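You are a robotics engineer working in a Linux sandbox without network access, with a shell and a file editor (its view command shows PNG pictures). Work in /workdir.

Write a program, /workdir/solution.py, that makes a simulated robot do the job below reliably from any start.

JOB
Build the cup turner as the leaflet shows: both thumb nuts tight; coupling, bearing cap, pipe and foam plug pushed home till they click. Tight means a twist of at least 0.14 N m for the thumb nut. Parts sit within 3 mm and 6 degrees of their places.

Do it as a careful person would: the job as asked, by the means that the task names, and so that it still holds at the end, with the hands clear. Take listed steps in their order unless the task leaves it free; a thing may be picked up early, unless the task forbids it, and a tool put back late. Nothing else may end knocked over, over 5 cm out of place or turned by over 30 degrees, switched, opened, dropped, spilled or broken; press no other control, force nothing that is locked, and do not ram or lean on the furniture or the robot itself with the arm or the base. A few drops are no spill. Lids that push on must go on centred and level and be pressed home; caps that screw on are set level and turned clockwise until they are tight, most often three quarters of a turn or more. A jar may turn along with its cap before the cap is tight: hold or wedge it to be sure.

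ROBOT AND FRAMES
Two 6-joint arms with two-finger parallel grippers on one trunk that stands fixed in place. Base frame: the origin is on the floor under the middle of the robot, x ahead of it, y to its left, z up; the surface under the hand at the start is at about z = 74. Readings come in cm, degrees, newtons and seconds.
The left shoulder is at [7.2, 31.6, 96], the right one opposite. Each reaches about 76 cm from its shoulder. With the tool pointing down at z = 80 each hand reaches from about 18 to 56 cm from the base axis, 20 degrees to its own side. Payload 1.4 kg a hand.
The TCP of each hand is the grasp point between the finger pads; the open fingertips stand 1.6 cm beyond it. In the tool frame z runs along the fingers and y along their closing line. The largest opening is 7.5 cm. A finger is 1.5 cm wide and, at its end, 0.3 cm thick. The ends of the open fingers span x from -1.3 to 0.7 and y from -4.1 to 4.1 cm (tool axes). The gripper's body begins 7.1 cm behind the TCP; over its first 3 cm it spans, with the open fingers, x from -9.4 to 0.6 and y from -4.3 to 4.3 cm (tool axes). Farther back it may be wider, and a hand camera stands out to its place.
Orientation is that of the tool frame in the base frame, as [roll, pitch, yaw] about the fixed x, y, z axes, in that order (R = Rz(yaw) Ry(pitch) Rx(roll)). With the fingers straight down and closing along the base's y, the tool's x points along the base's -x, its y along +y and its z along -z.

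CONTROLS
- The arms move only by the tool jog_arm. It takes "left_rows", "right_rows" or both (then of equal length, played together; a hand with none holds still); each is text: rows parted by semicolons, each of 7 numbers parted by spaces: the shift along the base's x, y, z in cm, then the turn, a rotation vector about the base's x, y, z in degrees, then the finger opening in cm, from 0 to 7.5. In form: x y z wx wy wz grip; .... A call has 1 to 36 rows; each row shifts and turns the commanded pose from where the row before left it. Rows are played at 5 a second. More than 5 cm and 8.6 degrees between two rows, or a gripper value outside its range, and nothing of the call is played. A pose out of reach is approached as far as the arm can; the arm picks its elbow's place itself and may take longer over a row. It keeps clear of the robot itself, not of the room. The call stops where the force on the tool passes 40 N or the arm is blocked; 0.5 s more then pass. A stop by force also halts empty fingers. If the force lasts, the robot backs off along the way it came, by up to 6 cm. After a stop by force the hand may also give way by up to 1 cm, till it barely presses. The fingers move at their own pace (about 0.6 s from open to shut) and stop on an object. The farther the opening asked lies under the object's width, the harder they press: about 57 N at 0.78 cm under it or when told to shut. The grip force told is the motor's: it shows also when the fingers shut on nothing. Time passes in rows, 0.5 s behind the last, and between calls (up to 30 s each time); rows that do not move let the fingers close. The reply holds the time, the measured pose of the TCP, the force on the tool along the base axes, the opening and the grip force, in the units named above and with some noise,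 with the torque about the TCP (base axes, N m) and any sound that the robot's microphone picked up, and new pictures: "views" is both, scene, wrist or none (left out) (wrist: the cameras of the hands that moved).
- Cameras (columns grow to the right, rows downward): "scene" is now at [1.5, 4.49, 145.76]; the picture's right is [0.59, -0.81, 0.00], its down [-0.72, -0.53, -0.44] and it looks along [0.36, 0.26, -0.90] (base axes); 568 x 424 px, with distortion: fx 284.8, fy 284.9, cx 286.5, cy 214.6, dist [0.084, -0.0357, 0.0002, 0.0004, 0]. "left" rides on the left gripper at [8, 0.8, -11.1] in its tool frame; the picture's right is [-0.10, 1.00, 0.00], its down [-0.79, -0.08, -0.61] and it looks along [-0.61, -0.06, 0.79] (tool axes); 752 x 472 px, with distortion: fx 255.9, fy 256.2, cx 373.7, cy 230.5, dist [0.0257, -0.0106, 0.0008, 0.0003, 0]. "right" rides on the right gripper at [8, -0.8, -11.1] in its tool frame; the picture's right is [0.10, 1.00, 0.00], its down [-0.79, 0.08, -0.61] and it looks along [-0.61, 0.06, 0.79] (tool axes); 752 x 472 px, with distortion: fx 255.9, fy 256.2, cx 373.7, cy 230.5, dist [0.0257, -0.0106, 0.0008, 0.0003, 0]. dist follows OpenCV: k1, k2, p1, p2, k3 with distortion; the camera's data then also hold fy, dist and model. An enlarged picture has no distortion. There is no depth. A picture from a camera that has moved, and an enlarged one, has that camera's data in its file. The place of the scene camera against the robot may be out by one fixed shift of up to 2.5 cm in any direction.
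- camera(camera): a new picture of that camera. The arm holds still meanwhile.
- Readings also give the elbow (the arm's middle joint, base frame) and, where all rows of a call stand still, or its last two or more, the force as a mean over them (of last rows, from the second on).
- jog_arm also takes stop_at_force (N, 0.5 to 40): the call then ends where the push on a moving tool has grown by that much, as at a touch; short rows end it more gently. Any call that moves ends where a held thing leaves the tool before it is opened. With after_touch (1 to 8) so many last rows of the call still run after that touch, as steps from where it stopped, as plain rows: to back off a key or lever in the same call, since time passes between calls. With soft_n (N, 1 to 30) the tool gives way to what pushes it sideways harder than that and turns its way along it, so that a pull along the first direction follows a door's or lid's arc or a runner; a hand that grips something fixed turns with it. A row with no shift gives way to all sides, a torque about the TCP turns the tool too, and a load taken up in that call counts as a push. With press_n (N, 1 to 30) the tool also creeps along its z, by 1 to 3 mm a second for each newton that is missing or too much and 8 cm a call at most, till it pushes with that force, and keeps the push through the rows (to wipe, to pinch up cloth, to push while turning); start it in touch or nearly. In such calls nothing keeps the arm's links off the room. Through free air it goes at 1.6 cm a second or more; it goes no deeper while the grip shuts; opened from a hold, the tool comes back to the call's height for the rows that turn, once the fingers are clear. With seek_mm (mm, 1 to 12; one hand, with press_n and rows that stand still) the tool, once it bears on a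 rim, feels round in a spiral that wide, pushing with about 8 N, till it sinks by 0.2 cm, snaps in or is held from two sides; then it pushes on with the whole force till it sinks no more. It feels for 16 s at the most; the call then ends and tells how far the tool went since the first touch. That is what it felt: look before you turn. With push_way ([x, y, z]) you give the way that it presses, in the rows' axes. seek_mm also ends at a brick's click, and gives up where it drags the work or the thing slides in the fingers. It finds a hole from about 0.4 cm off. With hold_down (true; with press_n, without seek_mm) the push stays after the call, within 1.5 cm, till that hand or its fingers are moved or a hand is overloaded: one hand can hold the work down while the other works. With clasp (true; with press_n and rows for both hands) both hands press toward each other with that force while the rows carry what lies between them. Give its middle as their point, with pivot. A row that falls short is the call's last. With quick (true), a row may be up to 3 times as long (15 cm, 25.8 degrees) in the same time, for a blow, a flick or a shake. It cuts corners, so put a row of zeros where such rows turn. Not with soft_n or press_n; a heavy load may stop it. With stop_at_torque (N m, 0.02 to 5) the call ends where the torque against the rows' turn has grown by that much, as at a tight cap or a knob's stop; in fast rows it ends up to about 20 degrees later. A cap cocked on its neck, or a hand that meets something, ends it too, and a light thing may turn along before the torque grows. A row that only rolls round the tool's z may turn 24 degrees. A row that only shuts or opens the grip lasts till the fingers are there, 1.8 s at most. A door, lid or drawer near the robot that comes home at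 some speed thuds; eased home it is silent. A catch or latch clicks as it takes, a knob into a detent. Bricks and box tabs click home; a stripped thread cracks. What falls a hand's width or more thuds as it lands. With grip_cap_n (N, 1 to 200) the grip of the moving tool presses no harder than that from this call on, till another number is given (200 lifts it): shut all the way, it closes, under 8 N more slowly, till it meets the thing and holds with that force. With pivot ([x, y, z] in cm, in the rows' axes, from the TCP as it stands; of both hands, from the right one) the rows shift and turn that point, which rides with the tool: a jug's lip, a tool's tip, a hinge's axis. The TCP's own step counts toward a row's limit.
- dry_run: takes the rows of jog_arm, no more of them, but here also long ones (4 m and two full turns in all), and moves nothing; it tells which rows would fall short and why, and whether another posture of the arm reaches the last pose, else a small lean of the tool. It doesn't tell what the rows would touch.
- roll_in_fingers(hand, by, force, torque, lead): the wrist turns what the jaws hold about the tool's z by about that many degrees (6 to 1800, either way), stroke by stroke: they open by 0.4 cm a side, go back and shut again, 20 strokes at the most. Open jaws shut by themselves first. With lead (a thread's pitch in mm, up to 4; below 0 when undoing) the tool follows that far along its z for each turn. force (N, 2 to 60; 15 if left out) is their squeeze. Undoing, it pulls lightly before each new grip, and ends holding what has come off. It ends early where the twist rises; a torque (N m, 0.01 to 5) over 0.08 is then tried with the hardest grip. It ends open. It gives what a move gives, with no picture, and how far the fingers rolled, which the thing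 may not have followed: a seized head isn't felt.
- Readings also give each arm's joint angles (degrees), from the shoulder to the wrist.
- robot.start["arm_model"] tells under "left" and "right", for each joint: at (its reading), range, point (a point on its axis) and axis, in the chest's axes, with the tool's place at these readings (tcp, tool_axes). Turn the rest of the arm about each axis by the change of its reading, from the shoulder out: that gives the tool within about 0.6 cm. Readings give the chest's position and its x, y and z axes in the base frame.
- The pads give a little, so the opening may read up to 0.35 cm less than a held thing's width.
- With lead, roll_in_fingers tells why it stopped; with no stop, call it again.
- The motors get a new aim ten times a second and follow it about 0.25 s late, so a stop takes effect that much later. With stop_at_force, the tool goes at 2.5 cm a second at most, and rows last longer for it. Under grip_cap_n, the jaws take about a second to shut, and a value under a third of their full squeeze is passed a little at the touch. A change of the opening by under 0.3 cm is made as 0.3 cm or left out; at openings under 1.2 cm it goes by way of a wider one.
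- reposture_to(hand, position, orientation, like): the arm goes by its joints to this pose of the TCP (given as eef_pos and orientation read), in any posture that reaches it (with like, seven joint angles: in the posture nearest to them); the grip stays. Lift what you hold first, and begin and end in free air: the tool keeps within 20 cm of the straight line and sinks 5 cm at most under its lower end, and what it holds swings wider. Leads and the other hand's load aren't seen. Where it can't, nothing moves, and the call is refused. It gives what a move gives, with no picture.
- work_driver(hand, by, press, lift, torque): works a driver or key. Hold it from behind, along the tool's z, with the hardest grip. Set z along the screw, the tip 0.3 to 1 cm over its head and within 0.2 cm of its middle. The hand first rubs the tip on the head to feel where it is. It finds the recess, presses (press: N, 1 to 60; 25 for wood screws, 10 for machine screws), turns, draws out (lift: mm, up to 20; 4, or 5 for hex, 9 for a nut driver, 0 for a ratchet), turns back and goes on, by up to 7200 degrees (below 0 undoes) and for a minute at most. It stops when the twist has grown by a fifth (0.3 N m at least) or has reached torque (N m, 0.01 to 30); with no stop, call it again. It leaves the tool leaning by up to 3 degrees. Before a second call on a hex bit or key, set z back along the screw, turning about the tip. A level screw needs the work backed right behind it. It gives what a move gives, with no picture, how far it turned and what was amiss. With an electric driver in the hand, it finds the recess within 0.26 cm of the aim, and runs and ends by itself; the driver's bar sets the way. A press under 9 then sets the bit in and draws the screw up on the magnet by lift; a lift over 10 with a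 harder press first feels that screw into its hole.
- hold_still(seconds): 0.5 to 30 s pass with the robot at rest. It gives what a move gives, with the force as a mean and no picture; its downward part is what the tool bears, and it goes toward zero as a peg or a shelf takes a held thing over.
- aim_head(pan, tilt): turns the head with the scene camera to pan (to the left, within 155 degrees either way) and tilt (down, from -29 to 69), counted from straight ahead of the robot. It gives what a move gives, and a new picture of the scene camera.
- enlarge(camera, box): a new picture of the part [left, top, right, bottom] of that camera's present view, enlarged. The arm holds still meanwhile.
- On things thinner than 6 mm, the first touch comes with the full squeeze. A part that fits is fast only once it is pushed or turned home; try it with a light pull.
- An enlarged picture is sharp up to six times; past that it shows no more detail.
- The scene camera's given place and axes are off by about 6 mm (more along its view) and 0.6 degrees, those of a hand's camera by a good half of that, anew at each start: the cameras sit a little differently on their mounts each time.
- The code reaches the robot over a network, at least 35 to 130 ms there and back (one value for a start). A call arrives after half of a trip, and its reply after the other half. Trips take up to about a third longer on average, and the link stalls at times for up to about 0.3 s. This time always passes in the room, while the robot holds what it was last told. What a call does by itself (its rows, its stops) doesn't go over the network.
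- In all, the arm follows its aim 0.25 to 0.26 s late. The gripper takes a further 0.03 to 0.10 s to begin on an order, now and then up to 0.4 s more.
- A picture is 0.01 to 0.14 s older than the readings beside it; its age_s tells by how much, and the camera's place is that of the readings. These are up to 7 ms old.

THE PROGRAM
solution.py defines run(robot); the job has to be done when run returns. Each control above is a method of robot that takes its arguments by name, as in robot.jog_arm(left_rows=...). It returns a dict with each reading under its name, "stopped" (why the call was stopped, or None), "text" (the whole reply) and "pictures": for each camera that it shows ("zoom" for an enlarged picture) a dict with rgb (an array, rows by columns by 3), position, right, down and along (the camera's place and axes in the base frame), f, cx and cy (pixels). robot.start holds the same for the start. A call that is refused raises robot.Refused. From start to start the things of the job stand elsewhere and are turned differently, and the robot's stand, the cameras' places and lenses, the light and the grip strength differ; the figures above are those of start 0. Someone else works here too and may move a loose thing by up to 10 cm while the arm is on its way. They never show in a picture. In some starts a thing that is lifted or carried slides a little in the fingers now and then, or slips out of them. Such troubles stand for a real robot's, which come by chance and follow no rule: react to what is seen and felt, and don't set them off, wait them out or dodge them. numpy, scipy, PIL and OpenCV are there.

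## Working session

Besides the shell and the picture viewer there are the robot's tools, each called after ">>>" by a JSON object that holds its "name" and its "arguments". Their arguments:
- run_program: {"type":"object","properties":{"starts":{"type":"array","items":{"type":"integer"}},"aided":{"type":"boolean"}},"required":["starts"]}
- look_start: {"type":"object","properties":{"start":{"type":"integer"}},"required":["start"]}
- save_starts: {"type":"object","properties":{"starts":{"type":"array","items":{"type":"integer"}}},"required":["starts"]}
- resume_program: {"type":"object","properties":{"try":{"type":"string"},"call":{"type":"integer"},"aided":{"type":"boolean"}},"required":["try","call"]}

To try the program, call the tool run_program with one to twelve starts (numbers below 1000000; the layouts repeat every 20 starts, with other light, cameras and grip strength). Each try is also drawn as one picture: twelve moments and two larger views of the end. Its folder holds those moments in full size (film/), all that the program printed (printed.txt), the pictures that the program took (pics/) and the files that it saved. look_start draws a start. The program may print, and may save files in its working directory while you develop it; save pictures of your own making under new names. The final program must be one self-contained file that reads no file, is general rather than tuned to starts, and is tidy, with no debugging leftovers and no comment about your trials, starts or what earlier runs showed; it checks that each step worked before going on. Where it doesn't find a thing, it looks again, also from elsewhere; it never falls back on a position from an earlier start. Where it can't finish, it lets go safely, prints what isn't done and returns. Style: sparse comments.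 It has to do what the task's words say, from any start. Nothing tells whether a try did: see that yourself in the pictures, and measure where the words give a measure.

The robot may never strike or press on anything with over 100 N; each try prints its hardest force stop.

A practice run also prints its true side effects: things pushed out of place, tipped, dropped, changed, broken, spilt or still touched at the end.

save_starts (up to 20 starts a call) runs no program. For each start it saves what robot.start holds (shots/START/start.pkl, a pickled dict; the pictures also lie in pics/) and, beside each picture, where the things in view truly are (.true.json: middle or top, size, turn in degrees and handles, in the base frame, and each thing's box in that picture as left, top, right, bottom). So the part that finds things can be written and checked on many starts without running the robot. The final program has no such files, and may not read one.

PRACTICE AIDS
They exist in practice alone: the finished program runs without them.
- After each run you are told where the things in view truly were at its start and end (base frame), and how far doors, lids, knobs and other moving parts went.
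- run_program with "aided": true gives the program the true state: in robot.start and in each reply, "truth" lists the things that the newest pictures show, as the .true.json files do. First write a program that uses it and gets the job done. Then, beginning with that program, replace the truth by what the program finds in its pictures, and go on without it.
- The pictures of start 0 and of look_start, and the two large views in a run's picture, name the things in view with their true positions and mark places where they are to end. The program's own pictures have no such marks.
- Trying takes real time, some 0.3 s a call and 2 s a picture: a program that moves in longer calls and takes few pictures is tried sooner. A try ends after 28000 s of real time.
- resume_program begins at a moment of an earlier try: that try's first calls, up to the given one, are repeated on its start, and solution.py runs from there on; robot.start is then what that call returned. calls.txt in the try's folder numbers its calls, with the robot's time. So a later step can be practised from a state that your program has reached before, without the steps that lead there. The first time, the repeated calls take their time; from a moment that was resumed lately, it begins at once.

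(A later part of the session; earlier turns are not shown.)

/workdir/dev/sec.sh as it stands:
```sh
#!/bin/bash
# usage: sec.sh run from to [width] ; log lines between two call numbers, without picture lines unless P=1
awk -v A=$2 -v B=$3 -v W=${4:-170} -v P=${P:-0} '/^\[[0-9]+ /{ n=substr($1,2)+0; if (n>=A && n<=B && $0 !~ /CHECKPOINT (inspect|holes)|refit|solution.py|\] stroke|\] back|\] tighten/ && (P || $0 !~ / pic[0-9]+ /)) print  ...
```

```bash
cd /workdir; dev/sec.sh 057_start53 100 133 170 | head -30; echo ...; dev/sec.sh 057_start53 215 260 170 | head -30; echo ------; dev/sec.sh 057_start59 520 604 200 | head -50
```

```text
[102 200s] try 7 [-0.07 -0.14 -0. ] 1.76
[103 203s] fed 0.80 [-0.6 -0.1 -1.6] [-0.03 -0.1 0.8 ]
[104 206s] fed 0.00 [-0.3 -0.8 1.8] [ 0.01 -0.05 0. ]
[108 210s] again False (tray)
[108 210s] motor upright sits [-0. 0.02 0.06 0.21 0.01 -0.08]
[108 210s] CHECKPOINT pipe upright
[108 210s] ways pipe upright target (31 0) ((1.15 left False))
[120 245s] gripped pipe upright 1.20 1.17 [ 0.04 0.08 0.45 0.06 -0.2 -0.19]
[121 247s] lifted [ 2.2 1. -0.7] [-0.04 0.04 0.66 -0.09 0.01 0.07]
[122 248s] ways pipe upright target (1 0) ((0.75 left False))
[125 255s] weigh scene [ 0.14 0.01 1.35 -0.06 -0.61 0.11] (0.66 0.69)
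[125 255s] weigh scene [ 0.14 0. 1.31 -0.05 -0.69 0.18] (0.67 0.69)
[125 255s] weigh scene [ 0.14 0. 1.31 -0.06 -0.68 0.18] (0.66 0.69)
[125 255s] weigh scene [ 0.14 0.01 1.33 -0.06 -0.64 0.15] (0.67 0.69)
[125 255s] weigh scene [ 0.14 0.01 1.34 -0.06 -0.62 0.14] (0.66 0.69)
[125 255s] weigh scene [ 0.14 0.01 1.36 -0.07 -0.56 0.14] (0.67 0.69)
[125 255s] weigh scene [ 0.14 0.01 1.36 -0.08 -0.58 0.15] (0.67 0.69)
[125 255s] hold [ 0.13 0. 1.36 -0.06 -0.58 0.15] 0.00
[125 255s] ways pipe upright target (1 0) ((0.75 left False))
[127 267s] hold [-0.01 0. -0.01 0.02 -0.03 -0.02] 0.00
[133 280s] try 0 [0. 0. 0.] 1.82
...
[215 476s] fed 1.80 [-0.4 0.4 3.1] [0. 0.36 1.8 ]
[216 478s] try 1 [-0.04 0.04 -0. ] 1.90
[217 482s] fed 1.78 [-4.3 -0.2 1.8] [0.02 0.41 1.78]
[221 492s] try 2 [ 0.01 -0.08 0. ] 1.89
[222 495s] fed 1.78 [-4.1 1.3 2.3] [ 0.05 -0.06 1.78]
[227 507s] try 3 [0.06 0.08 0. ] 1.66
[228 510s] fed 0.94 [-0.2 0.2 -1.9] [ 0.06 -0.17 0.94]
[229 514s] fed 0.36 [-0.3 1.3 4.7] [ 0.01 -0.17 0.36]
[231 519s] try 4 [-0.11 -0.02 -0. ] 1.75
[232 522s] fed 0.79 [-1.3 -0.2 -1. ] [-0.12 -0.14 0.79]
[233 525s] fed 0.42 [ 2.2 -0.5 2.8] [-0.05 -0.16 0.42]
[236 532s] try 5 [ 0.11 -0.07 0. ] 1.94
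[237 535s] fed 1.10 [ 0. 0.7 -1.1] [ 0.11 -0.16 1.1 ]
[238 539s] fed 0.37 [-1.6 -0.2 3.3] [-0.07 -0.17 0.37]
[240 540s] hold [-0.06 0. 0.19 0.14 -1.12 0.07] -0.05
[249 562s] try 6 [-0.04 0.14 -0. ] 1.76
[250 565s] fed 1.48 [-1. 0.3 0.3] [0.11 0.48 1.48]
[251 567s] try 7 [-0.07 -0.14 -0. ] 1.77
[252 570s] fed 1.49 [ 2.2 -1.4 3.1] [0.01 0.37 1.49]
[257 582s] try 8 [0.15 0.06 0. ] 1.94
[258 586s] fed 1.51 [-0.1 0.5 1.2] [0.37 0.41 1.51]
[259 588s] try 9 [-0.16 0.07 -0. ] 1.67
[260 591s] fed 1.42 [-1.6 1. 3.7] [-0.21 0.65 1.42]
------
[524 1313s] gripped bearing cap 1.20 1.07 [-0.02 -0.06 -0.04 -0.08 -0.01 0.11]
[525 1315s] lifted [-0.6 -0.2 -0.8] [-0.17 0.15 1.01 0.19 0.21 0.22]
[526 1315s] comes along (0.45 0.39)
[527 1318s] ways bearing cap target (1 0) ()
[527 1318s] ways bearing cap outlet (1 0) ((35.67 left True))
[529 1332s] hold [-0.05 -0.03 0.06 0.48 -0.01 -0.32] 0.00
[537 1354s] gripped bearing cap 1.20 1.07 [ 0.05 -0.02 -0.04 -0.05 0.29 -0.22]
[540 1364s] ways bearing cap target (0 1) ()
[540 1364s] ways bearing cap outlet (0 1) ((26.38 right False))
[542 1377s] hold [-0.04 0.01 0.04 -0.45 -0.94 0.15] -0.03
[548 1387s] ways bearing cap target (0 30) ()
[548 1387s] ways bearing cap outlet (0 30) ((28.56 right False))
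[550 1401s] again False (pipe)
[558 1416s] gripped bearing cap 1.20 1.07 [ 0.04 -0.05 -0.1 -0.2 -0.04 -0.21]
[559 1418s] lifted [ 0.4 0.4 -0.5] [-0.39 -0.09 0.22 -0.18 1. 0.02]
[560 1420s] ways bearing cap target (0 1) ()
[560 1420s] ways bearing cap outlet (0 1) ((26.35 right False))
[562 1429s] again False (pipe)
[562 1429s] hold [ 0.05 0.01 0.02 -0.09 -0.79 0.3 ] 0.00
[568 1440s] ways bearing cap target (0 26) ()
[568 1440s] ways bearing cap outlet (0 26) ((28.32 right False) (24.51 right True))
[578 1468s] gripped bearing cap 1.20 1.07 [ 0.04 0.08 0.05 -0.05 -0.02 0.07]
[579 1469s] lifted [ 0.1 -1. -0.5] [ 0. 0.06 0.94 -0.12 0.01 0.16]
[580 1471s] ways bearing cap target (0 1) ()
[580 1471s] ways bearing cap outlet (0 1) ((27.95 right False) (17.70 right True))
[582 1482s] hold [-0.03 0.01 -0.03 -0.03 -0.15 -0.1 ] 0.00
[592 1505s] gripped bearing cap 1.20 1.07 [ 0.03 -0.12 -0.12 -0.18 0.02 -0.05]
[595 1516s] ways bearing cap target (1 0) ()
[595 1516s] ways bearing cap outlet (1 0) ((8.60 left False))
[597 1524s] again False (bush)
[597 1524s] hold [-0.05 -0. -0.09 0.24 0.44 -0.04] 0.00
[603 1537s] again False (bar)
[603 1537s] ways bearing cap target (44 0) ((6.61 left False))
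```

```bash
cd /workdir; dev/sec.sh 057_start53 260 340 170 | head -70; cat dev/hooks.py | head -120; cat dev/t8.py
```

```text
[260 591s] fed 1.42 [-1.6 1. 3.7] [-0.21 0.65 1.42]
[262 595s] try 10 [ 0.08 -0.17 0. ] 1.70
[263 598s] fed 0.90 [-0.8 -0.5 -0.6] [-0.02 -0.03 0.9 ]
[264 602s] fed -0.04 [-2. 0.8 1.9] [ 0.02 0.01 -0.04]
[268 606s] again False (tray)
[268 606s] pipe upright sits [ 0.06 -0. -0.05 -0.02 -0.14 0.09]
[268 606s] CHECKPOINT drip tray
[272 621s] inspect drip tray [ 0.34 -0.59 -0.73] ((111.36 1.10 table 17 17) (80.74 1.22 table 163 16) (54.42 1.03 table 105 22) (27.21 0.89 B2 174 5))
[277 645s] again False (bush)
[278 645s] inspect drip tray [ 0.52 0.44 -0.73] ((134.08 0.79 B2 11 11) (100.50 0.85 B2 166 13) (54.43 0.57 B2 105 21) (43.87 0.82 B2 174 5))
[278 645s] ways drip tray target (73 75) ((2.70 left False) (5.22 right False))
[283 667s] again False (pipe tray)
[291 689s] gripped drip tray 5.60 5.51 [ 0.1 -0.06 0.07 -0.24 -0.34 -0.18]
[292 690s] lifted [ 0.7 -0.1 -0.1] [-0.13 0.3 1.17 0.08 -0.05 0.12]
[293 692s] ways drip tray target (1 0) ((1.31 left False))
[295 696s] hold [-0.04 -0. 0.11 0.09 0.12 -0.12] 0.00
[299 704s] try 0 [0. 0. 0.] 0.66
[300 708s] fed 0.33 [-1.8 1.2 4.1] [0.28 0.37 0.33]
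[302 712s] try 1 [-0.05 0.05 -0. ] 0.55
[303 715s] fed 0.02 [-0.3 -0.4 0.6] [ 0.18 -0.02 0.02]
[307 719s] drip tray sits [ 0.08 0.03 0.1 0.64 -1.26 0.14]
[307 719s] CHECKPOINT motor
[307 719s] ways motor target (11 0) ((1.67 left False))
[311 728s] again False (cap)
[317 744s] gripped motor 2.36 2.29 [ 0.11 -0.08 0.16 0.16 -0.16 -0.12]
[318 745s] lifted [-1.5 -0.6 -2.8] [-0.26 -0.01 0.72 -0.34 0.82 0.08]
[319 747s] ways motor target (1 0) ((0.88 left False))
[321 751s] hold [ 0.02 0.01 -0.03 -0.01 -0.51 0.51] 0.00
[327 762s] try 0 [0. 0. 0.] 3.68
[328 765s] fed 3.12 [-2.1 0.4 0.4] [-0.03 0.04 3.12]
[329 767s] try 1 [-0.05 0.02 -0. ] 3.56
[330 770s] fed 2.80 [-2. -0.5 -1.6] [-0.01 -0.12 2.8 ]
[331 775s] fed -0.09 [-1. -0.5 1.8] [-0.13 0.01 -0.09]
[335 779s] motor sits [-0.02 0.04 -0.03 -1.31 -0.17 0.97]
[335 779s] CHECKPOINT clamp bar
[338 783s] inspect clamp bar [ 0.52 0.44 -0.73] ((60.74 1.01 B1 0 0) (14.84 0.69 B1 55 36) (14.23 0.66 B1 88 3) (14.06 0.66 B1 91 2))
[338 783s] ways clamp bar target (26 0) ((4.23 left False))
# ---- development hooks
import pickle, time, os, traceback
from PIL import Image
np.set_printoptions(precision=2, suppress=True, linewidth=170)
DEV = dict(n=0, calls=0, t=0.0, save=True, log=[], t0=time.time(), views=[], shots=0)

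def fmt(v):
    if isinstance(v, (float, np.floating)): return f'{v:.2f}'
    if isinstance(v, (tuple, list)): return '(' + ' '.join(map(fmt, v)) + ')'
    return str(v)
def say(*a):
    line = f"[{DEV['calls']} {DEV['t']:.0f}s] " + ' '.join(map(fmt, a))
    if a[0] == 'TROUBLE': DEV.setdefault('troubles', []).append(f"{DEV['calls']}:{a[1]}")
    if DEV.get('offline'): return print(line)
    with open('log.txt', 'a') as f: f.write(line + '\n')

def overlay(pic, tracks):
    im = pic.rgb.copy()
    for t in tracks:
        w = t.match(1.1)[1] if hasattr(t, 'offsets') else np.ones(len(t.pixels))
        for p, n, a in zip(t.pixels, t.normal, w):
            d = np.array([-n[1], n[0]])
            cv2.line(im, tuple(((p - d) * 16).astype(int).tolist()), tuple(((p + d) * 16).astype(int).tolist()),
                     (0, 255, 0) if a > 0.35 else (255, 0, 255), 1, cv2.LINE_AA, 4)
    return im

SHORT = {'motor upright': 'MU', 'pipe upright': 'PU', 'first board': 'B1', 'second board': 'B2', 'drip tray': 'tray', 'clamp bar': 'bar', 'first nut': 'n1', 'second nut': 'n2', 'bearing cap': 'cap', 'foam plug': 'foam', 'coupling': 'coup', 'left': 'L', 'right': 'R'}
def nm(n):
    k = getattr(n, 'name', getattr(n, 'side', 'table'))
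    return SHORT.get(k, k)

_register = Scene.register
def register(self, pic, *a, **k):
    t = time.time()
    before = {n: inv(pic.node.T) @ n.T for n in self.known()}
    scores = _register(self, pic, *a, **k)
    DEV['n'] += 1
    cam = [k for k, v in self.cameras.items() if v is pic.node][0]
    txt = ' '.join(f"{nm(n)}:{s[0]:.2f}/{s[1]}" + (f"({norm((inv(pic.node.T) @ n.T - before[n])[:3, 3]):.2f})" if n in before else '') for n, s in scores.items())
    say(f"  pic{DEV['n']} {cam} x{pic.f[0] / self.lenses[cam].f[0]:.1f} {time.time() - t:.1f}s", txt)
    DEV['views'].append(dict(n=DEV['n'], shot=getattr(pic, 'shot', None), cam=cam, T=pic.node.T, things={t.name: t.T for t in self.known()}, offsets={t.name: t.item.offset for t in self.known()}, q=[a.true(a.q) for a in self.arms], opening=[a.opening for a in self.arms], scores={nm(n): v for n, v in scores.items()}))
    if DEV['save']:
        others = self.items()
        tr = [t for t in (Track(pic, i, others) for i in others if i.node in scores and i.mesh is not getattr(i.node, 'body', 0)) if t.count]
        for t in tr: t.scan(3)
        Image.fromarray(overlay(pic, tr)).save(f"v{DEV['n']:03d}.jpg", quality=88)
    return scores
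Scene.register = register

_pinit = Picture.__init__
def pinit(self, *a):
    _pinit(self, *a); self.shot = DEV['shots']
Picture.__init__ = pinit

_call = Scene.call
def call(self, name, **k):
    if len(DEV.get('troubles', [])) > globals().get('MAXT', 3) or DEV['t'] > globals().get('MAXS', 2500): raise RuntimeError('dev stop')
    r = _call(self, name, **k)
    DEV['calls'] += 1
    DEV['shots'] += name in ('camera', 'enlarge', 'aim_head')
    DEV['t'] = r.get('t', DEV['t'])
    DEV['last'] = r if 't' in r else DEV.get('last')
    DEV['log'].append((name, k, {a: b for a, b in r.items() if a not in ('pictures', 'truth')}))
    extra = [l for l in r.get('text', '').split('\n') if l and not l.startswith(('left_', 'right_', 't:', 'chest', 'head pan', 'truth', 'left joints', 'right joints'))]
    if name not in ('camera', 'enlarge', 'aim_head') and ([l for l in extra if not l.startswith('stops so far')]): say('   ', name, ' | '.join(l for l in extra if not l.startswith('stops so far'))[:400])
    return r
Scene.call = call

def from_truth(s):
    tr = {}
    for t in s.robot.start['truth']: tr.setdefault(t['name'], []).append(t)
    def put(name, T, sg=(0.2, 0.2, 0.03, 0.2, 0.2, 1.5)): s.put(s.things[name], s.table, T, np.array(sg))
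    def at(n, z=None, k=0):
        t = tr[n][k]
        return pose((*t['centre'][:2], t['centre'][2] if z is None else z), rot(t['yaw'] * Z))
    put('base', at('turner base', 74))
    M, P = at('motor parts board', 74), at('pipe parts board', 74)
    put('first board', M); put('second board', P)
    for n, B, p in (('motor upright', M, (-8, 6, 1.8)), ('pipe upright', M, (-1, 6, 1.8)), ('motor', M, (6.33, 6, 5.0)),
                    ('coupling', P, (1.5, 1.5, 3.15)), ('bush', P, (8.5, 1.5, 3.6)), ('foam plug', P, (-6.7, 1.5, 4.7)), ('pipe', P, (0, 9.5, 2.87))):
        put(n, B @ pose(p), (0.25, 0.25, 0.04, 1, 1, 1.5))
    for n, m, k in (('drip tray', 'drip tray', 0), ('clamp bar', 'clamp bar', 0), ('first nut', 'thumb nut', 0), ('second nut', 'thumb nut', 1)):
        if m in tr and len(tr[m]) > k: put(n, at(m, k=k), (0.2, 0.2, 0.05, 0.5, 0.5, 1.5))

def tool(p, yaw=0, lean=0, side=0):
    return pose(p, rot(yaw * Z) @ rot(side * X) @ rot((180 - lean) * Y))

def key(s, n):
    if n is None: return None
    if isinstance(n, Thing): return n.name
    for k, v in (('left', s.left), ('right', s.right), ('table', s.table), ('head', s.head), ('trunk', s.head.parent.parent), ('lcam', s.left.camera), ('rcam', s.right.camera)):
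        if v is n: return k
def unkey(s, k):
    return s.things.get(k) or {None: None, 'left': s.left, 'right': s.right, 'table': s.table, 'head': s.head, 'trunk': s.head.parent.parent, 'lcam': s.left.camera, 'rcam': s.right.camera}[k]
def simple(o): return {k: v for k, v in vars(o).items() if isinstance(v, (bool, int, float, str, np.ndarray, np.floating)) or v is None}
def checkpoint(s, label):
    D = dict(start=DEV['start'], P=s.belief.P, mount=s.head.parent.local, calls=DEV['calls'], n=DEV['n'], scene=simple(s),
             nodes=[(key(s, n), key(s, n.parent) if isinstance(n, Thing) else None, simple(n)) for n in s.belief.nodes],
             held=[key(s, a.held) for a in s.arms], done=getattr(s, 'done', []), kits={k: (KITS.index(t.kit[0]), t.kit[1]) for k, t in s.things.items() if t.kit}, offsets={k: t.item.offset for k, t in s.things.items()})
    if not os.path.exists('start.pkl'): pickle.dump(dict(D['start']), open('start.pkl', 'wb'))
    del D['start']
    pickle.dump(D, open(f'ck_{DEV["calls"]}.pkl', 'wb')); say('CHECKPOINT', label)
def begin(robot, cls):
    if 'RESUME' not in globals():
        DEV['start'] = robot.start
        return cls(robot)
    return restore(robot, cls, *RESUME)
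def restore(robot, cls, run, call):
    D = pickle.load(open(f'/workdir/runs/{run}/ck_{call}.pkl', 'rb')); D['start'] = pickle.load(open(f'/workdir/runs/{run}/start.pkl', 'rb'))
    class R: start = D['start']; Refused = KeyError
    s = cls(R); s.robot = robot; DEV.update(start=D['start'], calls=D['calls'], n=D['n'])
    s.belief.P, s.head.parent.local, s.belief.nodes = D['P'], D['mount'], []
    vars(s).update(D['scene'])
    for k, p, v in D['nodes']:
        n = unkey(s, k); vars(n).update(v); s.belief.nodes.append(n)
        if p: n.parent = unkey(s, p)
    for k, o in D.get('offsets', {}).items(): s.things[k].item = Item(s.things[k].shape.mesh, s.things[k], o)
    s.done = list(D.get('done', []))
    for k, (i, flip) in D.get('kits', {}).items(): s.things[k].kit = KITS[i], flip
    for a, k in zip(s.arms, D['held']):
def judge(s):
    if 'truth' not in s.robot.start: return
    s.aim_head(s.base.T[:3, 3]); tr = s.call('hold_still', seconds=0.5)['truth']
    b = [t for t in tr if t['name'] == 'turner base'][0]; B = pose((*b['centre'][:2], 74), rot(b['yaw'] * Z)); W = {'base': SAME}; out = []
    for name, seat in SEATS.items():
        W[name] = W[seat.host] @ pose(seat.at); th = s.things[name]; want = apply(W[name], th.shape.mesh.middle)
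        ts = [t for t in tr if t['name'].endswith(TN.get(name, name))]
        if not ts: out.append(nm(th) + ':unseen'); continue
        d = min((apply(inv(B), t['centre']) - want for t in ts), key=norm)
        if norm(d) > 0.2: out.append(f'{nm(th)}{d.round(2)}')
    print('JUDGE', ' '.join(out) or 'all within 0.2'); say('JUDGE', out)

def main(robot):
    s = begin(robot, Builder)
    try:
        if not s.done and 'RESUME' not in globals(): s.prepare()
        elif not s.done and globals().get('PREP'):
            s.survey = lambda: None; s.prepare()
        s.build()
    except Trouble as t:
        say('GAVE UP', t); print('GAVE UP', t)
    finally:
        print(f"t={DEV['t']:.0f}", 'done:', len(s.done), 'troubles:', DEV.get('troubles'))
    s.retire()
    if len(s.done) == 12: judge(s)
```

```bash
cd /workdir; grep -h "out of reach, app" runs/057_start*/log.txt | cut -c1-330 | head -8; sed -n '/def make_shapes/,$p' src/c_parts.py | head -110
```

```text
[557 1381s]     jog_arm left hand out of reach, approached as far as the arm can: row 2 (row 2: joint 4, 6 at its end (1 is at the shoulder); short by 0.5 cm and 1.0 degrees)
[558 1382s]     jog_arm left hand out of reach, approached as far as the arm can: row 1 (row 1: joint 4, 6 at its end (1 is at the shoulder); short by 0.8 cm and 2.0 degrees)
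[559 1383s]     jog_arm left hand out of reach, approached as far as the arm can: row 1 (row 1: joint 4, 6 at its end (1 is at the shoulder); short by 0.6 cm and 1.0 degrees)
[560 1384s]     jog_arm left hand out of reach, approached as far as the arm can: row 1 (row 1: joint 4, 6 at its end (1 is at the shoulder); short by 0.4 cm and 1.0 degrees)
[561 1384s]     jog_arm left hand out of reach, approached as far as the arm can: row 1 (row 1: joint 4, 6 at its end (1 is at the shoulder); short by 0.5 cm and 2.0 degrees)
[380 862s]     jog_arm right hand out of reach, approached as far as the arm can: row 11 (row 11: the arm would meet the other arm; short by 0.9 cm and 1.0 degrees)
[381 864s]     jog_arm left hand out of reach, approached as far as the arm can: row 1 (row 1: the arm would meet the other arm; short by 1.1 cm and 5.0 degrees)
[383 867s]     jog_arm left hand out of reach, approached as far as the arm can: row 1 (row 1: the arm would meet the other arm; short by 0.4 cm and 1.0 degrees)
def make_shapes():
    board, nut = make_board(), make_nut()
    return {
        'base': make_base(), 'leaflet': make_leaflet(), 'first board': board, 'second board': board,
        'pipe upright': upright(1.2, 9.0, 1.5, 0.1, 3.0, 10.0),
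        'motor upright': upright(1.8, 9.85, 2.53, 0.2, 3.7, 12.05),
        'motor': make_motor(), 'pipe': make_pipe(), 'foam plug': make_foam(), 'coupling': make_coupling(),
        'bush': make_bush(), 'drip tray': make_tray(), 'bearing cap': beam(1.2, 8, 1.4, 3.0, EITHER_SIDE, 'red'),
        'clamp bar': beam(1.8, 10, 1.2, 3.7, HALF_TURN, 'brown'), 'first nut': nut, 'second nut': nut,
    }
```

```bash
cd /workdir; sed -n '/^def upright/,/^def make_motor/p' src/c_parts.py | head -50; grep -h "lean\|JUDGE" runs/057_start*/log.txt | cut -c1-200 | grep -v "stays" | head -50; cat dev/mock.py | head -80
```

```text
def upright(thickness, top, radius, mouth, stud, stud_top):
    half = [(2.3, -1.5), (2.5, -1.3), (2.5, 0), (5, 0), (5, top - 0.4), (4.6, top), (radius + mouth, top),
            (radius, top - mouth)]
    arc = [(radius * np.cos(a), 7.5 - radius * np.sin(a)) for a in np.linspace(0, np.pi, 13)]
    xs, pin = (-thickness / 2, thickness / 2), [(0, top - 0.3), (0.3, top - 0.3), (0.3, stud_top - 0.08),
                                                (0.22, stud_top), (0, stud_top)]
    mesh = Mesh(prism(half + arc + [(-y, z) for y, z in half[::-1]], *xs, LEVEL),
                *[lathe(pin, pose((0, y, 0)), 16) for y in (-stud, stud)])
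    blocks = [block(xs, (-2.5, 2.5), (-1.5, 0)), block(xs, (-5, 5), (0, 7.5 - radius))]
    for s in (-1, 1):
        blocks += [block(xs, (s * radius, s * 5), (0, top)), rod(0.3, top, stud_top, pose((0, s * stud, 0)))]
    prong = (radius + 5) / 2
    holds = grips((0, prong - 0.3, 6.5), X, thickness) + grips((0, prong, 7.5), X, thickness, cost=0.5)
    holds += grips((0, 0, 4.6), X, thickness, cost=-0.5) + grips((0, prong, 8.2), Y, 5 - radius, (0.7,), 3)
    return Shape(mesh, blocks, [SAME, rest(X, thickness / 2), rest(Y, 5)], holds, HALF_TURN, 'wood')


def beam(width, length, height, holes, twins, colour):
    size = [(-v / 2, v / 2) for v in (width, length, height)]
    rings = [(np.array([0, y, s * height / 2]), s * Z, 0.355) for y in (-holes, holes) for s in (1, -1)]
    holds = grips((0, 0, 0), X, width, (1.1, 1.4)) + grips((0, 0, 0), Z, height, (1.1, 1.4), 1)
    for axis, size_across in ((X, width), (Z, height)):
        holds += grips((0, 0.27 * length, 0), axis, size_across, (1.1, 1.4), 2.5)
    rests = [rest(Z, height / 2), rest(X, width / 2)]
    return Shape(Mesh(box(*size), rings=rings), [block(*size)], rests, holds, twins, colour)


def make_base():
    hollows = [((-12.45, -10.55), (-2.55, 2.55), 1.7), ((-1.15, 0.15), (-2.55, 2.55), 1.7),
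               ((2.89, 14.09), (-2.92, 2.92), 0.4)]
    blocks = [block((-15, 15), (s * 2.9, s * 6), (0, 2.1)) for s in (-1, 1)]
    for x0, x1, top in ((-15, -12.45, 2.1), (-12.45, -10.55, 0.4), (-10.55, 2.89, 2.1), (2.89, 15, 1.7)):
        blocks.append(block((x0, x1), (-3, 3), (0, top)))
    return Shape(Mesh(plate((-15, 15), (-6, 6), (0.3, 2.1), hollows)), blocks, [SAME], colour='wood', top=2.1)


def make_motor():
[764 1852s]     jog_arm the left forearm leant on something, up to 5 N
[765 1854s]     jog_arm the left forearm leant on something, up to 4 N
[814 1972s] lean -0.23 [-0.08  0.06 -0.06 -0.32 -1.22  0.62] [ 0.01  0.04  0.02 -0.02  0.33  0.01]
[822 1999s] lean -0.21 [-0.06  0.06 -0.05 -0.38 -1.18  0.47] [ 0.02  0.03  0.03 -0.01  0.39  0.  ]
[830 2026s] lean -0.20 [-0.05  0.06 -0.03 -0.38 -1.15  0.41] [ 0.02  0.03  0.04 -0.02  0.44  0.01]
[838 2053s] lean -0.16 [-0.02  0.05 -0.03 -0.38 -1.09  0.36] [ 0.01  0.03  0.05 -0.02  0.51  0.01]
[846 2079s] JUDGE (bar[-0.23  0.12 -0.  ] cap[ 0.2   0.03 -0.  ] foam[-0.12  0.08 -0.2 ])
[678 1564s] lean -0.30 [-0.    0.02  0.02 -0.51 -2.28 -0.49] [0.02 0.04 0.05 0.1  1.24 0.03]
[686 1588s] lean -0.27 [ 0.    0.    0.04 -0.49 -2.08 -0.41] [0.02 0.04 0.05 0.07 1.33 0.01]
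[694 1614s] lean -0.13 [ 0.13  0.01  0.01 -0.44 -1.99 -0.3 ] [ 0.02  0.04  0.06  0.03  1.47 -0.01]
[697 1630s] JUDGE (PU[0.2  0.1  0.05] n2[-0.2   0.1  -0.05] bush[ 0.3  0.1 -0. ] cap[ 0.3  0.1 -0. ] foam[-0.07  0.   -0.2 ])
[767 1838s] lean -0.34 [-0.07  0.04  0.06  0.03 -2.01 -0.12] [-0.03  0.02  0.06  0.44  0.21 -0.02]
[775 1861s] lean -0.12 [-0.05  0.04  0.06  0.06 -0.54 -0.01] [-0.02  0.02  0.07  0.47  0.32 -0.03]
[778 1872s] JUDGE (bush[ 0.2  0.  -0. ] cap[ 0.2  0.  -0. ] foam[-0.07  0.   -0.2 ])
[676 1643s] lean -0.12 [-0.01  0.02 -0.02 -0.41 -0.82  0.38] [ 0.02  0.04  0.03 -0.2   0.28  0.19]
[679 1659s] JUDGE (bar[-0.23  0.08 -0.  ] n1[-0.19  0.09 -0.05] foam[-0.04 -0.06 -0.2 ])
[656 1588s] lean -0.32 [-0.07  0.07  0.03 -0.19 -1.93 -0.07] [ 0.02  0.02 -0.02  0.06  1.24 -0.07]
[664 1616s] lean -0.28 [-0.05  0.05  0.06 -0.22 -1.71 -0.04] [ 0.03  0.    0.01  0.06  1.39 -0.03]
[672 1639s] lean -0.28 [-0.06  0.05  0.07 -0.19 -1.72 -0.04] [ 0.03  0.    0.02  0.07  1.42 -0.03]
[680 1662s] lean -0.26 [-0.05  0.05  0.08 -0.19 -1.61  0.01] [ 0.03  0.    0.02  0.06  1.47 -0.02]
[688 1687s] JUDGE (MU[-0.2  -0.    0.03] motor[-0.32  0.01 -0.  ] bar[-0.4  -0.01 -0.  ] n1[-0.37 -0.01  0.05] n2[-0.34 -0.01  0.05] coup[-0.27 -0.05 -0.  ] bush[ 0.2  -0.11 -0.  ] cap[ 0.2  -0.11 -0.
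[936 2268s] lean -0.29 [-0.01  0.03 -0.04 -0.27 -2.11 -0.32] [ 0.03  0.02  0.02 -0.02  0.59 -0.06]
[944 2293s] lean -0.26 [-0.02  0.05 -0.01 -0.19 -1.82 -0.24] [ 0.03  0.03  0.02 -0.    0.74 -0.02]
[952 2318s] lean -0.25 [-0.03  0.04  0.01 -0.16 -1.66 -0.17] [0.04 0.03 0.02 0.01 0.82 0.02]
[960 2342s] lean -0.24 [-0.03  0.05  0.03 -0.11 -1.55 -0.13] [ 0.04  0.04  0.01 -0.01  0.9   0.05]
[968 2371s] JUDGE (MU[-0.2   0.    0.03] motor[-0.32  0.   -0.  ] bar[-0.3 -0.1 -0. ] n1[-0.3   0.    0.05] n2[-0.3   0.    0.05] coup[-0.27  0.   -0.  ] pipe[-0.27  0.   -0.1 ] foam[-0.27  0.   -0.3 
[899 2178s] lean -0.35 [ 0.02 -0.   -0.12 -0.58 -2.78 -0.22] [-0.04  0.06  0.01  0.12  0.64 -0.32]
[908 2209s] lean -0.20 [ 0.14 -0.01 -0.13 -0.57 -2.63 -0.16] [-0.04  0.06  0.02  0.16  0.77 -0.33]
[916 2240s] lean -0.06 [ 0.23 -0.   -0.08 -0.55 -2.19 -0.07] [ 0.02  0.06  0.03  0.07  1.31 -0.34]
[919 2255s] JUDGE (bar[-0.2  0.1 -0. ] bush[ 0.2   0.01 -0.  ] cap[ 0.2   0.01 -0.  ] foam[-0.07  0.01 -0.2 ])
[887 2135s] lean -0.29 [-0.08  0.03  0.02 -0.36 -1.61  0.16] [ 0.01  0.03 -0.   -0.01  0.9  -0.06]
[895 2162s] lean -0.25 [-0.04  0.02  0.08 -0.21 -1.66  0.1 ] [ 0.02  0.03  0.   -0.04  0.95 -0.02]
[903 2193s] lean -0.28 [-0.07  0.03  0.08 -0.17 -1.6   0.1 ] [ 0.02  0.03 -0.   -0.02  0.99  0.04]
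[914 2246s] JUDGE (foam[ 0.03  0.   -0.2 ])
[663 1564s] lean -0.35 [-0.12  0.04 -0.04 -0.3  -1.81  0.09] [-0.01  0.02  0.05  0.11  0.49 -0.03]
[671 1593s] lean -0.32 [-0.09  0.04 -0.02 -0.21 -1.71  0.12] [-0.    0.01  0.05  0.08  0.61 -0.05]
[679 1618s] lean -0.22 [-0.04  0.02  0.01 -0.17 -1.37  0.28] [ 0.    0.03  0.01 -0.05  0.75 -0.16]
[687 1643s] lean -0.19 [-0.04 -0.01  0.05 -0.17 -1.17  0.28] [ 0.01  0.03  0.   -0.06  0.91 -0.14]
[695 1670s] JUDGE (motor[-0.23 -0.07 -0.  ] bar[-0.31 -0.12 -0.  ] n1[-0.2  -0.11 -0.05] n2[-0.22 -0.12 -0.05] bush[ 0.2  -0.02 -0.  ] cap[ 0.2  -0.02 -0.  ] foam[-0.16  0.15 -0.2 ])
[651 1653s] lean -0.06 [-0.07  0.01 -0.01 -0.42  0.08  0.17] [ 0.    0.03  0.02  0.03  0.   -0.07]
[654 1663s] JUDGE (foam[ 0.03  0.2  -0.2 ])
[794 2016s] lean -0.34 [-0.07 -0.   -0.   -0.35 -2.08 -0.21] [-0.    0.04  0.01  0.1   0.87  0.26]
[805 2068s] JUDGE (PU[0.2  0.   0.05] tray[ 0.11  0.2  -0.  ] cap[ 0.3  0.  -0. ] foam[ 0.03  0.2  -0.1 ])
[702 1607s] lean -0.38 [-0.09  0.01 -0.05 -0.13 -2.2   0.28] [-0.    0.    0.04  0.11  0.13  0.06]
[710 1633s] lean -0.36 [-0.09  0.02 -0.06 -0.13 -2.05  0.3 ] [-0.01  0.01  0.04  0.14  0.21  0.02]
[718 1660s] lean -0.15 [ 0.01 -0.01  0.03  0.06 -1.18  0.52] [ 0.01  0.01  0.01  0.07  1.2  -0.16]
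[727 1689s] lean -0.12 [ 0.01  0.02  0.05  0.06 -1.    0.43] [ 0.    0.01  0.03  0.07  1.29 -0.15]
[730 1699s] JUDGE (bar[-0.26 -0.03 -0.  ] n1[-0.24 -0.11 -0.05] bush[ 0.2  -0.03 -0.  ] cap[ 0.2  -0.03 -0.  ] foam[-0.12  0.1  -0.2 ])
# offline smoke test of the whole logic with ideal arms and eyes: python dev/mock.py layout first_step [score]
exec(open('/workdir/dev/ts.py').read())
M = dict(width={}, caps=0, score=float(sys.argv[3]) if len(sys.argv) > 3 else 0.6)
_give = Arm.give
def jog(self, plans, **o):
    for arm, aims in plans.items():
        assert np.isfinite(np.array(aims, float)).all()
        arm.rows(arm.aim, aims[-1], 1); arm.aim = aims[-1]; arm.q = aims[-1] - M.pop('lead' + arm.side, 0); arm.correct(arm.errors, 0)
        arm.opening = max(arm.order, M['width'].get(arm, 0)); arm.force = 0 * Z; arm.moment = np.array([0, 0, 0.3])
Mover.jog = jog
_feed = Handler.feed
Handler.feed = lambda self, arm, T, force: _feed(self, arm, T, 0 * force)
_bear = Pusher.bear
def bear(self, loads):
    if loads[0][1] > 10 and not (self.done[-1] == 'bush' and M['caps'] == 0): self.sounds += 'snap'
    return _bear(self, [(p._replace(T=p.arm.T), 0) for p, f in loads])
Pusher.bear = bear
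_cap = Pusher.press_cap
def press_cap(self, cap):
    if not M['caps']: cap.local[2, 3] -= 0.13
    _cap(self, cap); M['caps'] += 1
Pusher.press_cap = press_cap
_take = Handler.take
def take(self, arm, thing, grip):
    M['width'][arm] = grip.width - 0.1; return _take(self, arm, thing, grip)
Handler.take = take
_touch = Pusher.touch
def touch(self, arms, *a):
    for arm in arms: M['width'][arm] = 0
    return _touch(self, arms, *a)
Pusher.touch = touch
_screw = Screwer.screw
def screw(self, arm, nut):
    M['width'] = {a: 2.1 for a in self.arms}; _screw(self, arm, nut)
Screwer.screw = screw
_sq = Pusher.squeeze_home
def sq(self, c): _sq(self, c); self.sounds += 'snap'
Pusher.squeeze_home = sq
Scene.picture = lambda self, camera, *a: self.lenses[camera]
Scene.aim_head = lambda self, p: self.lenses['scene']
Scene.match = lambda self, pic: {t: (M['score'] if isinstance(t.parent, Arm) else 0.6, 50) for t in self.known()}
Scene.register = _register
Scene.call = lambda self, name, **k: {}
Finder.confirm = lambda self, t: t.known
def checkpoint(s, label): say('STEP', label)
_say = say
def say(*a):
    if not a[0].startswith((' ', 'press', 'stroke', 'tighten', 'back', 'try', 'hold')) or 'V' in os.environ: _say(*a)
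n, first = int(sys.argv[1]), sys.argv[2]
s = upto(n, first); s.done = list(itertools.takewhile(first.__ne__, SEATS))
for a in s.arms: a.aim = a.q
s.build(); s.retire()
```

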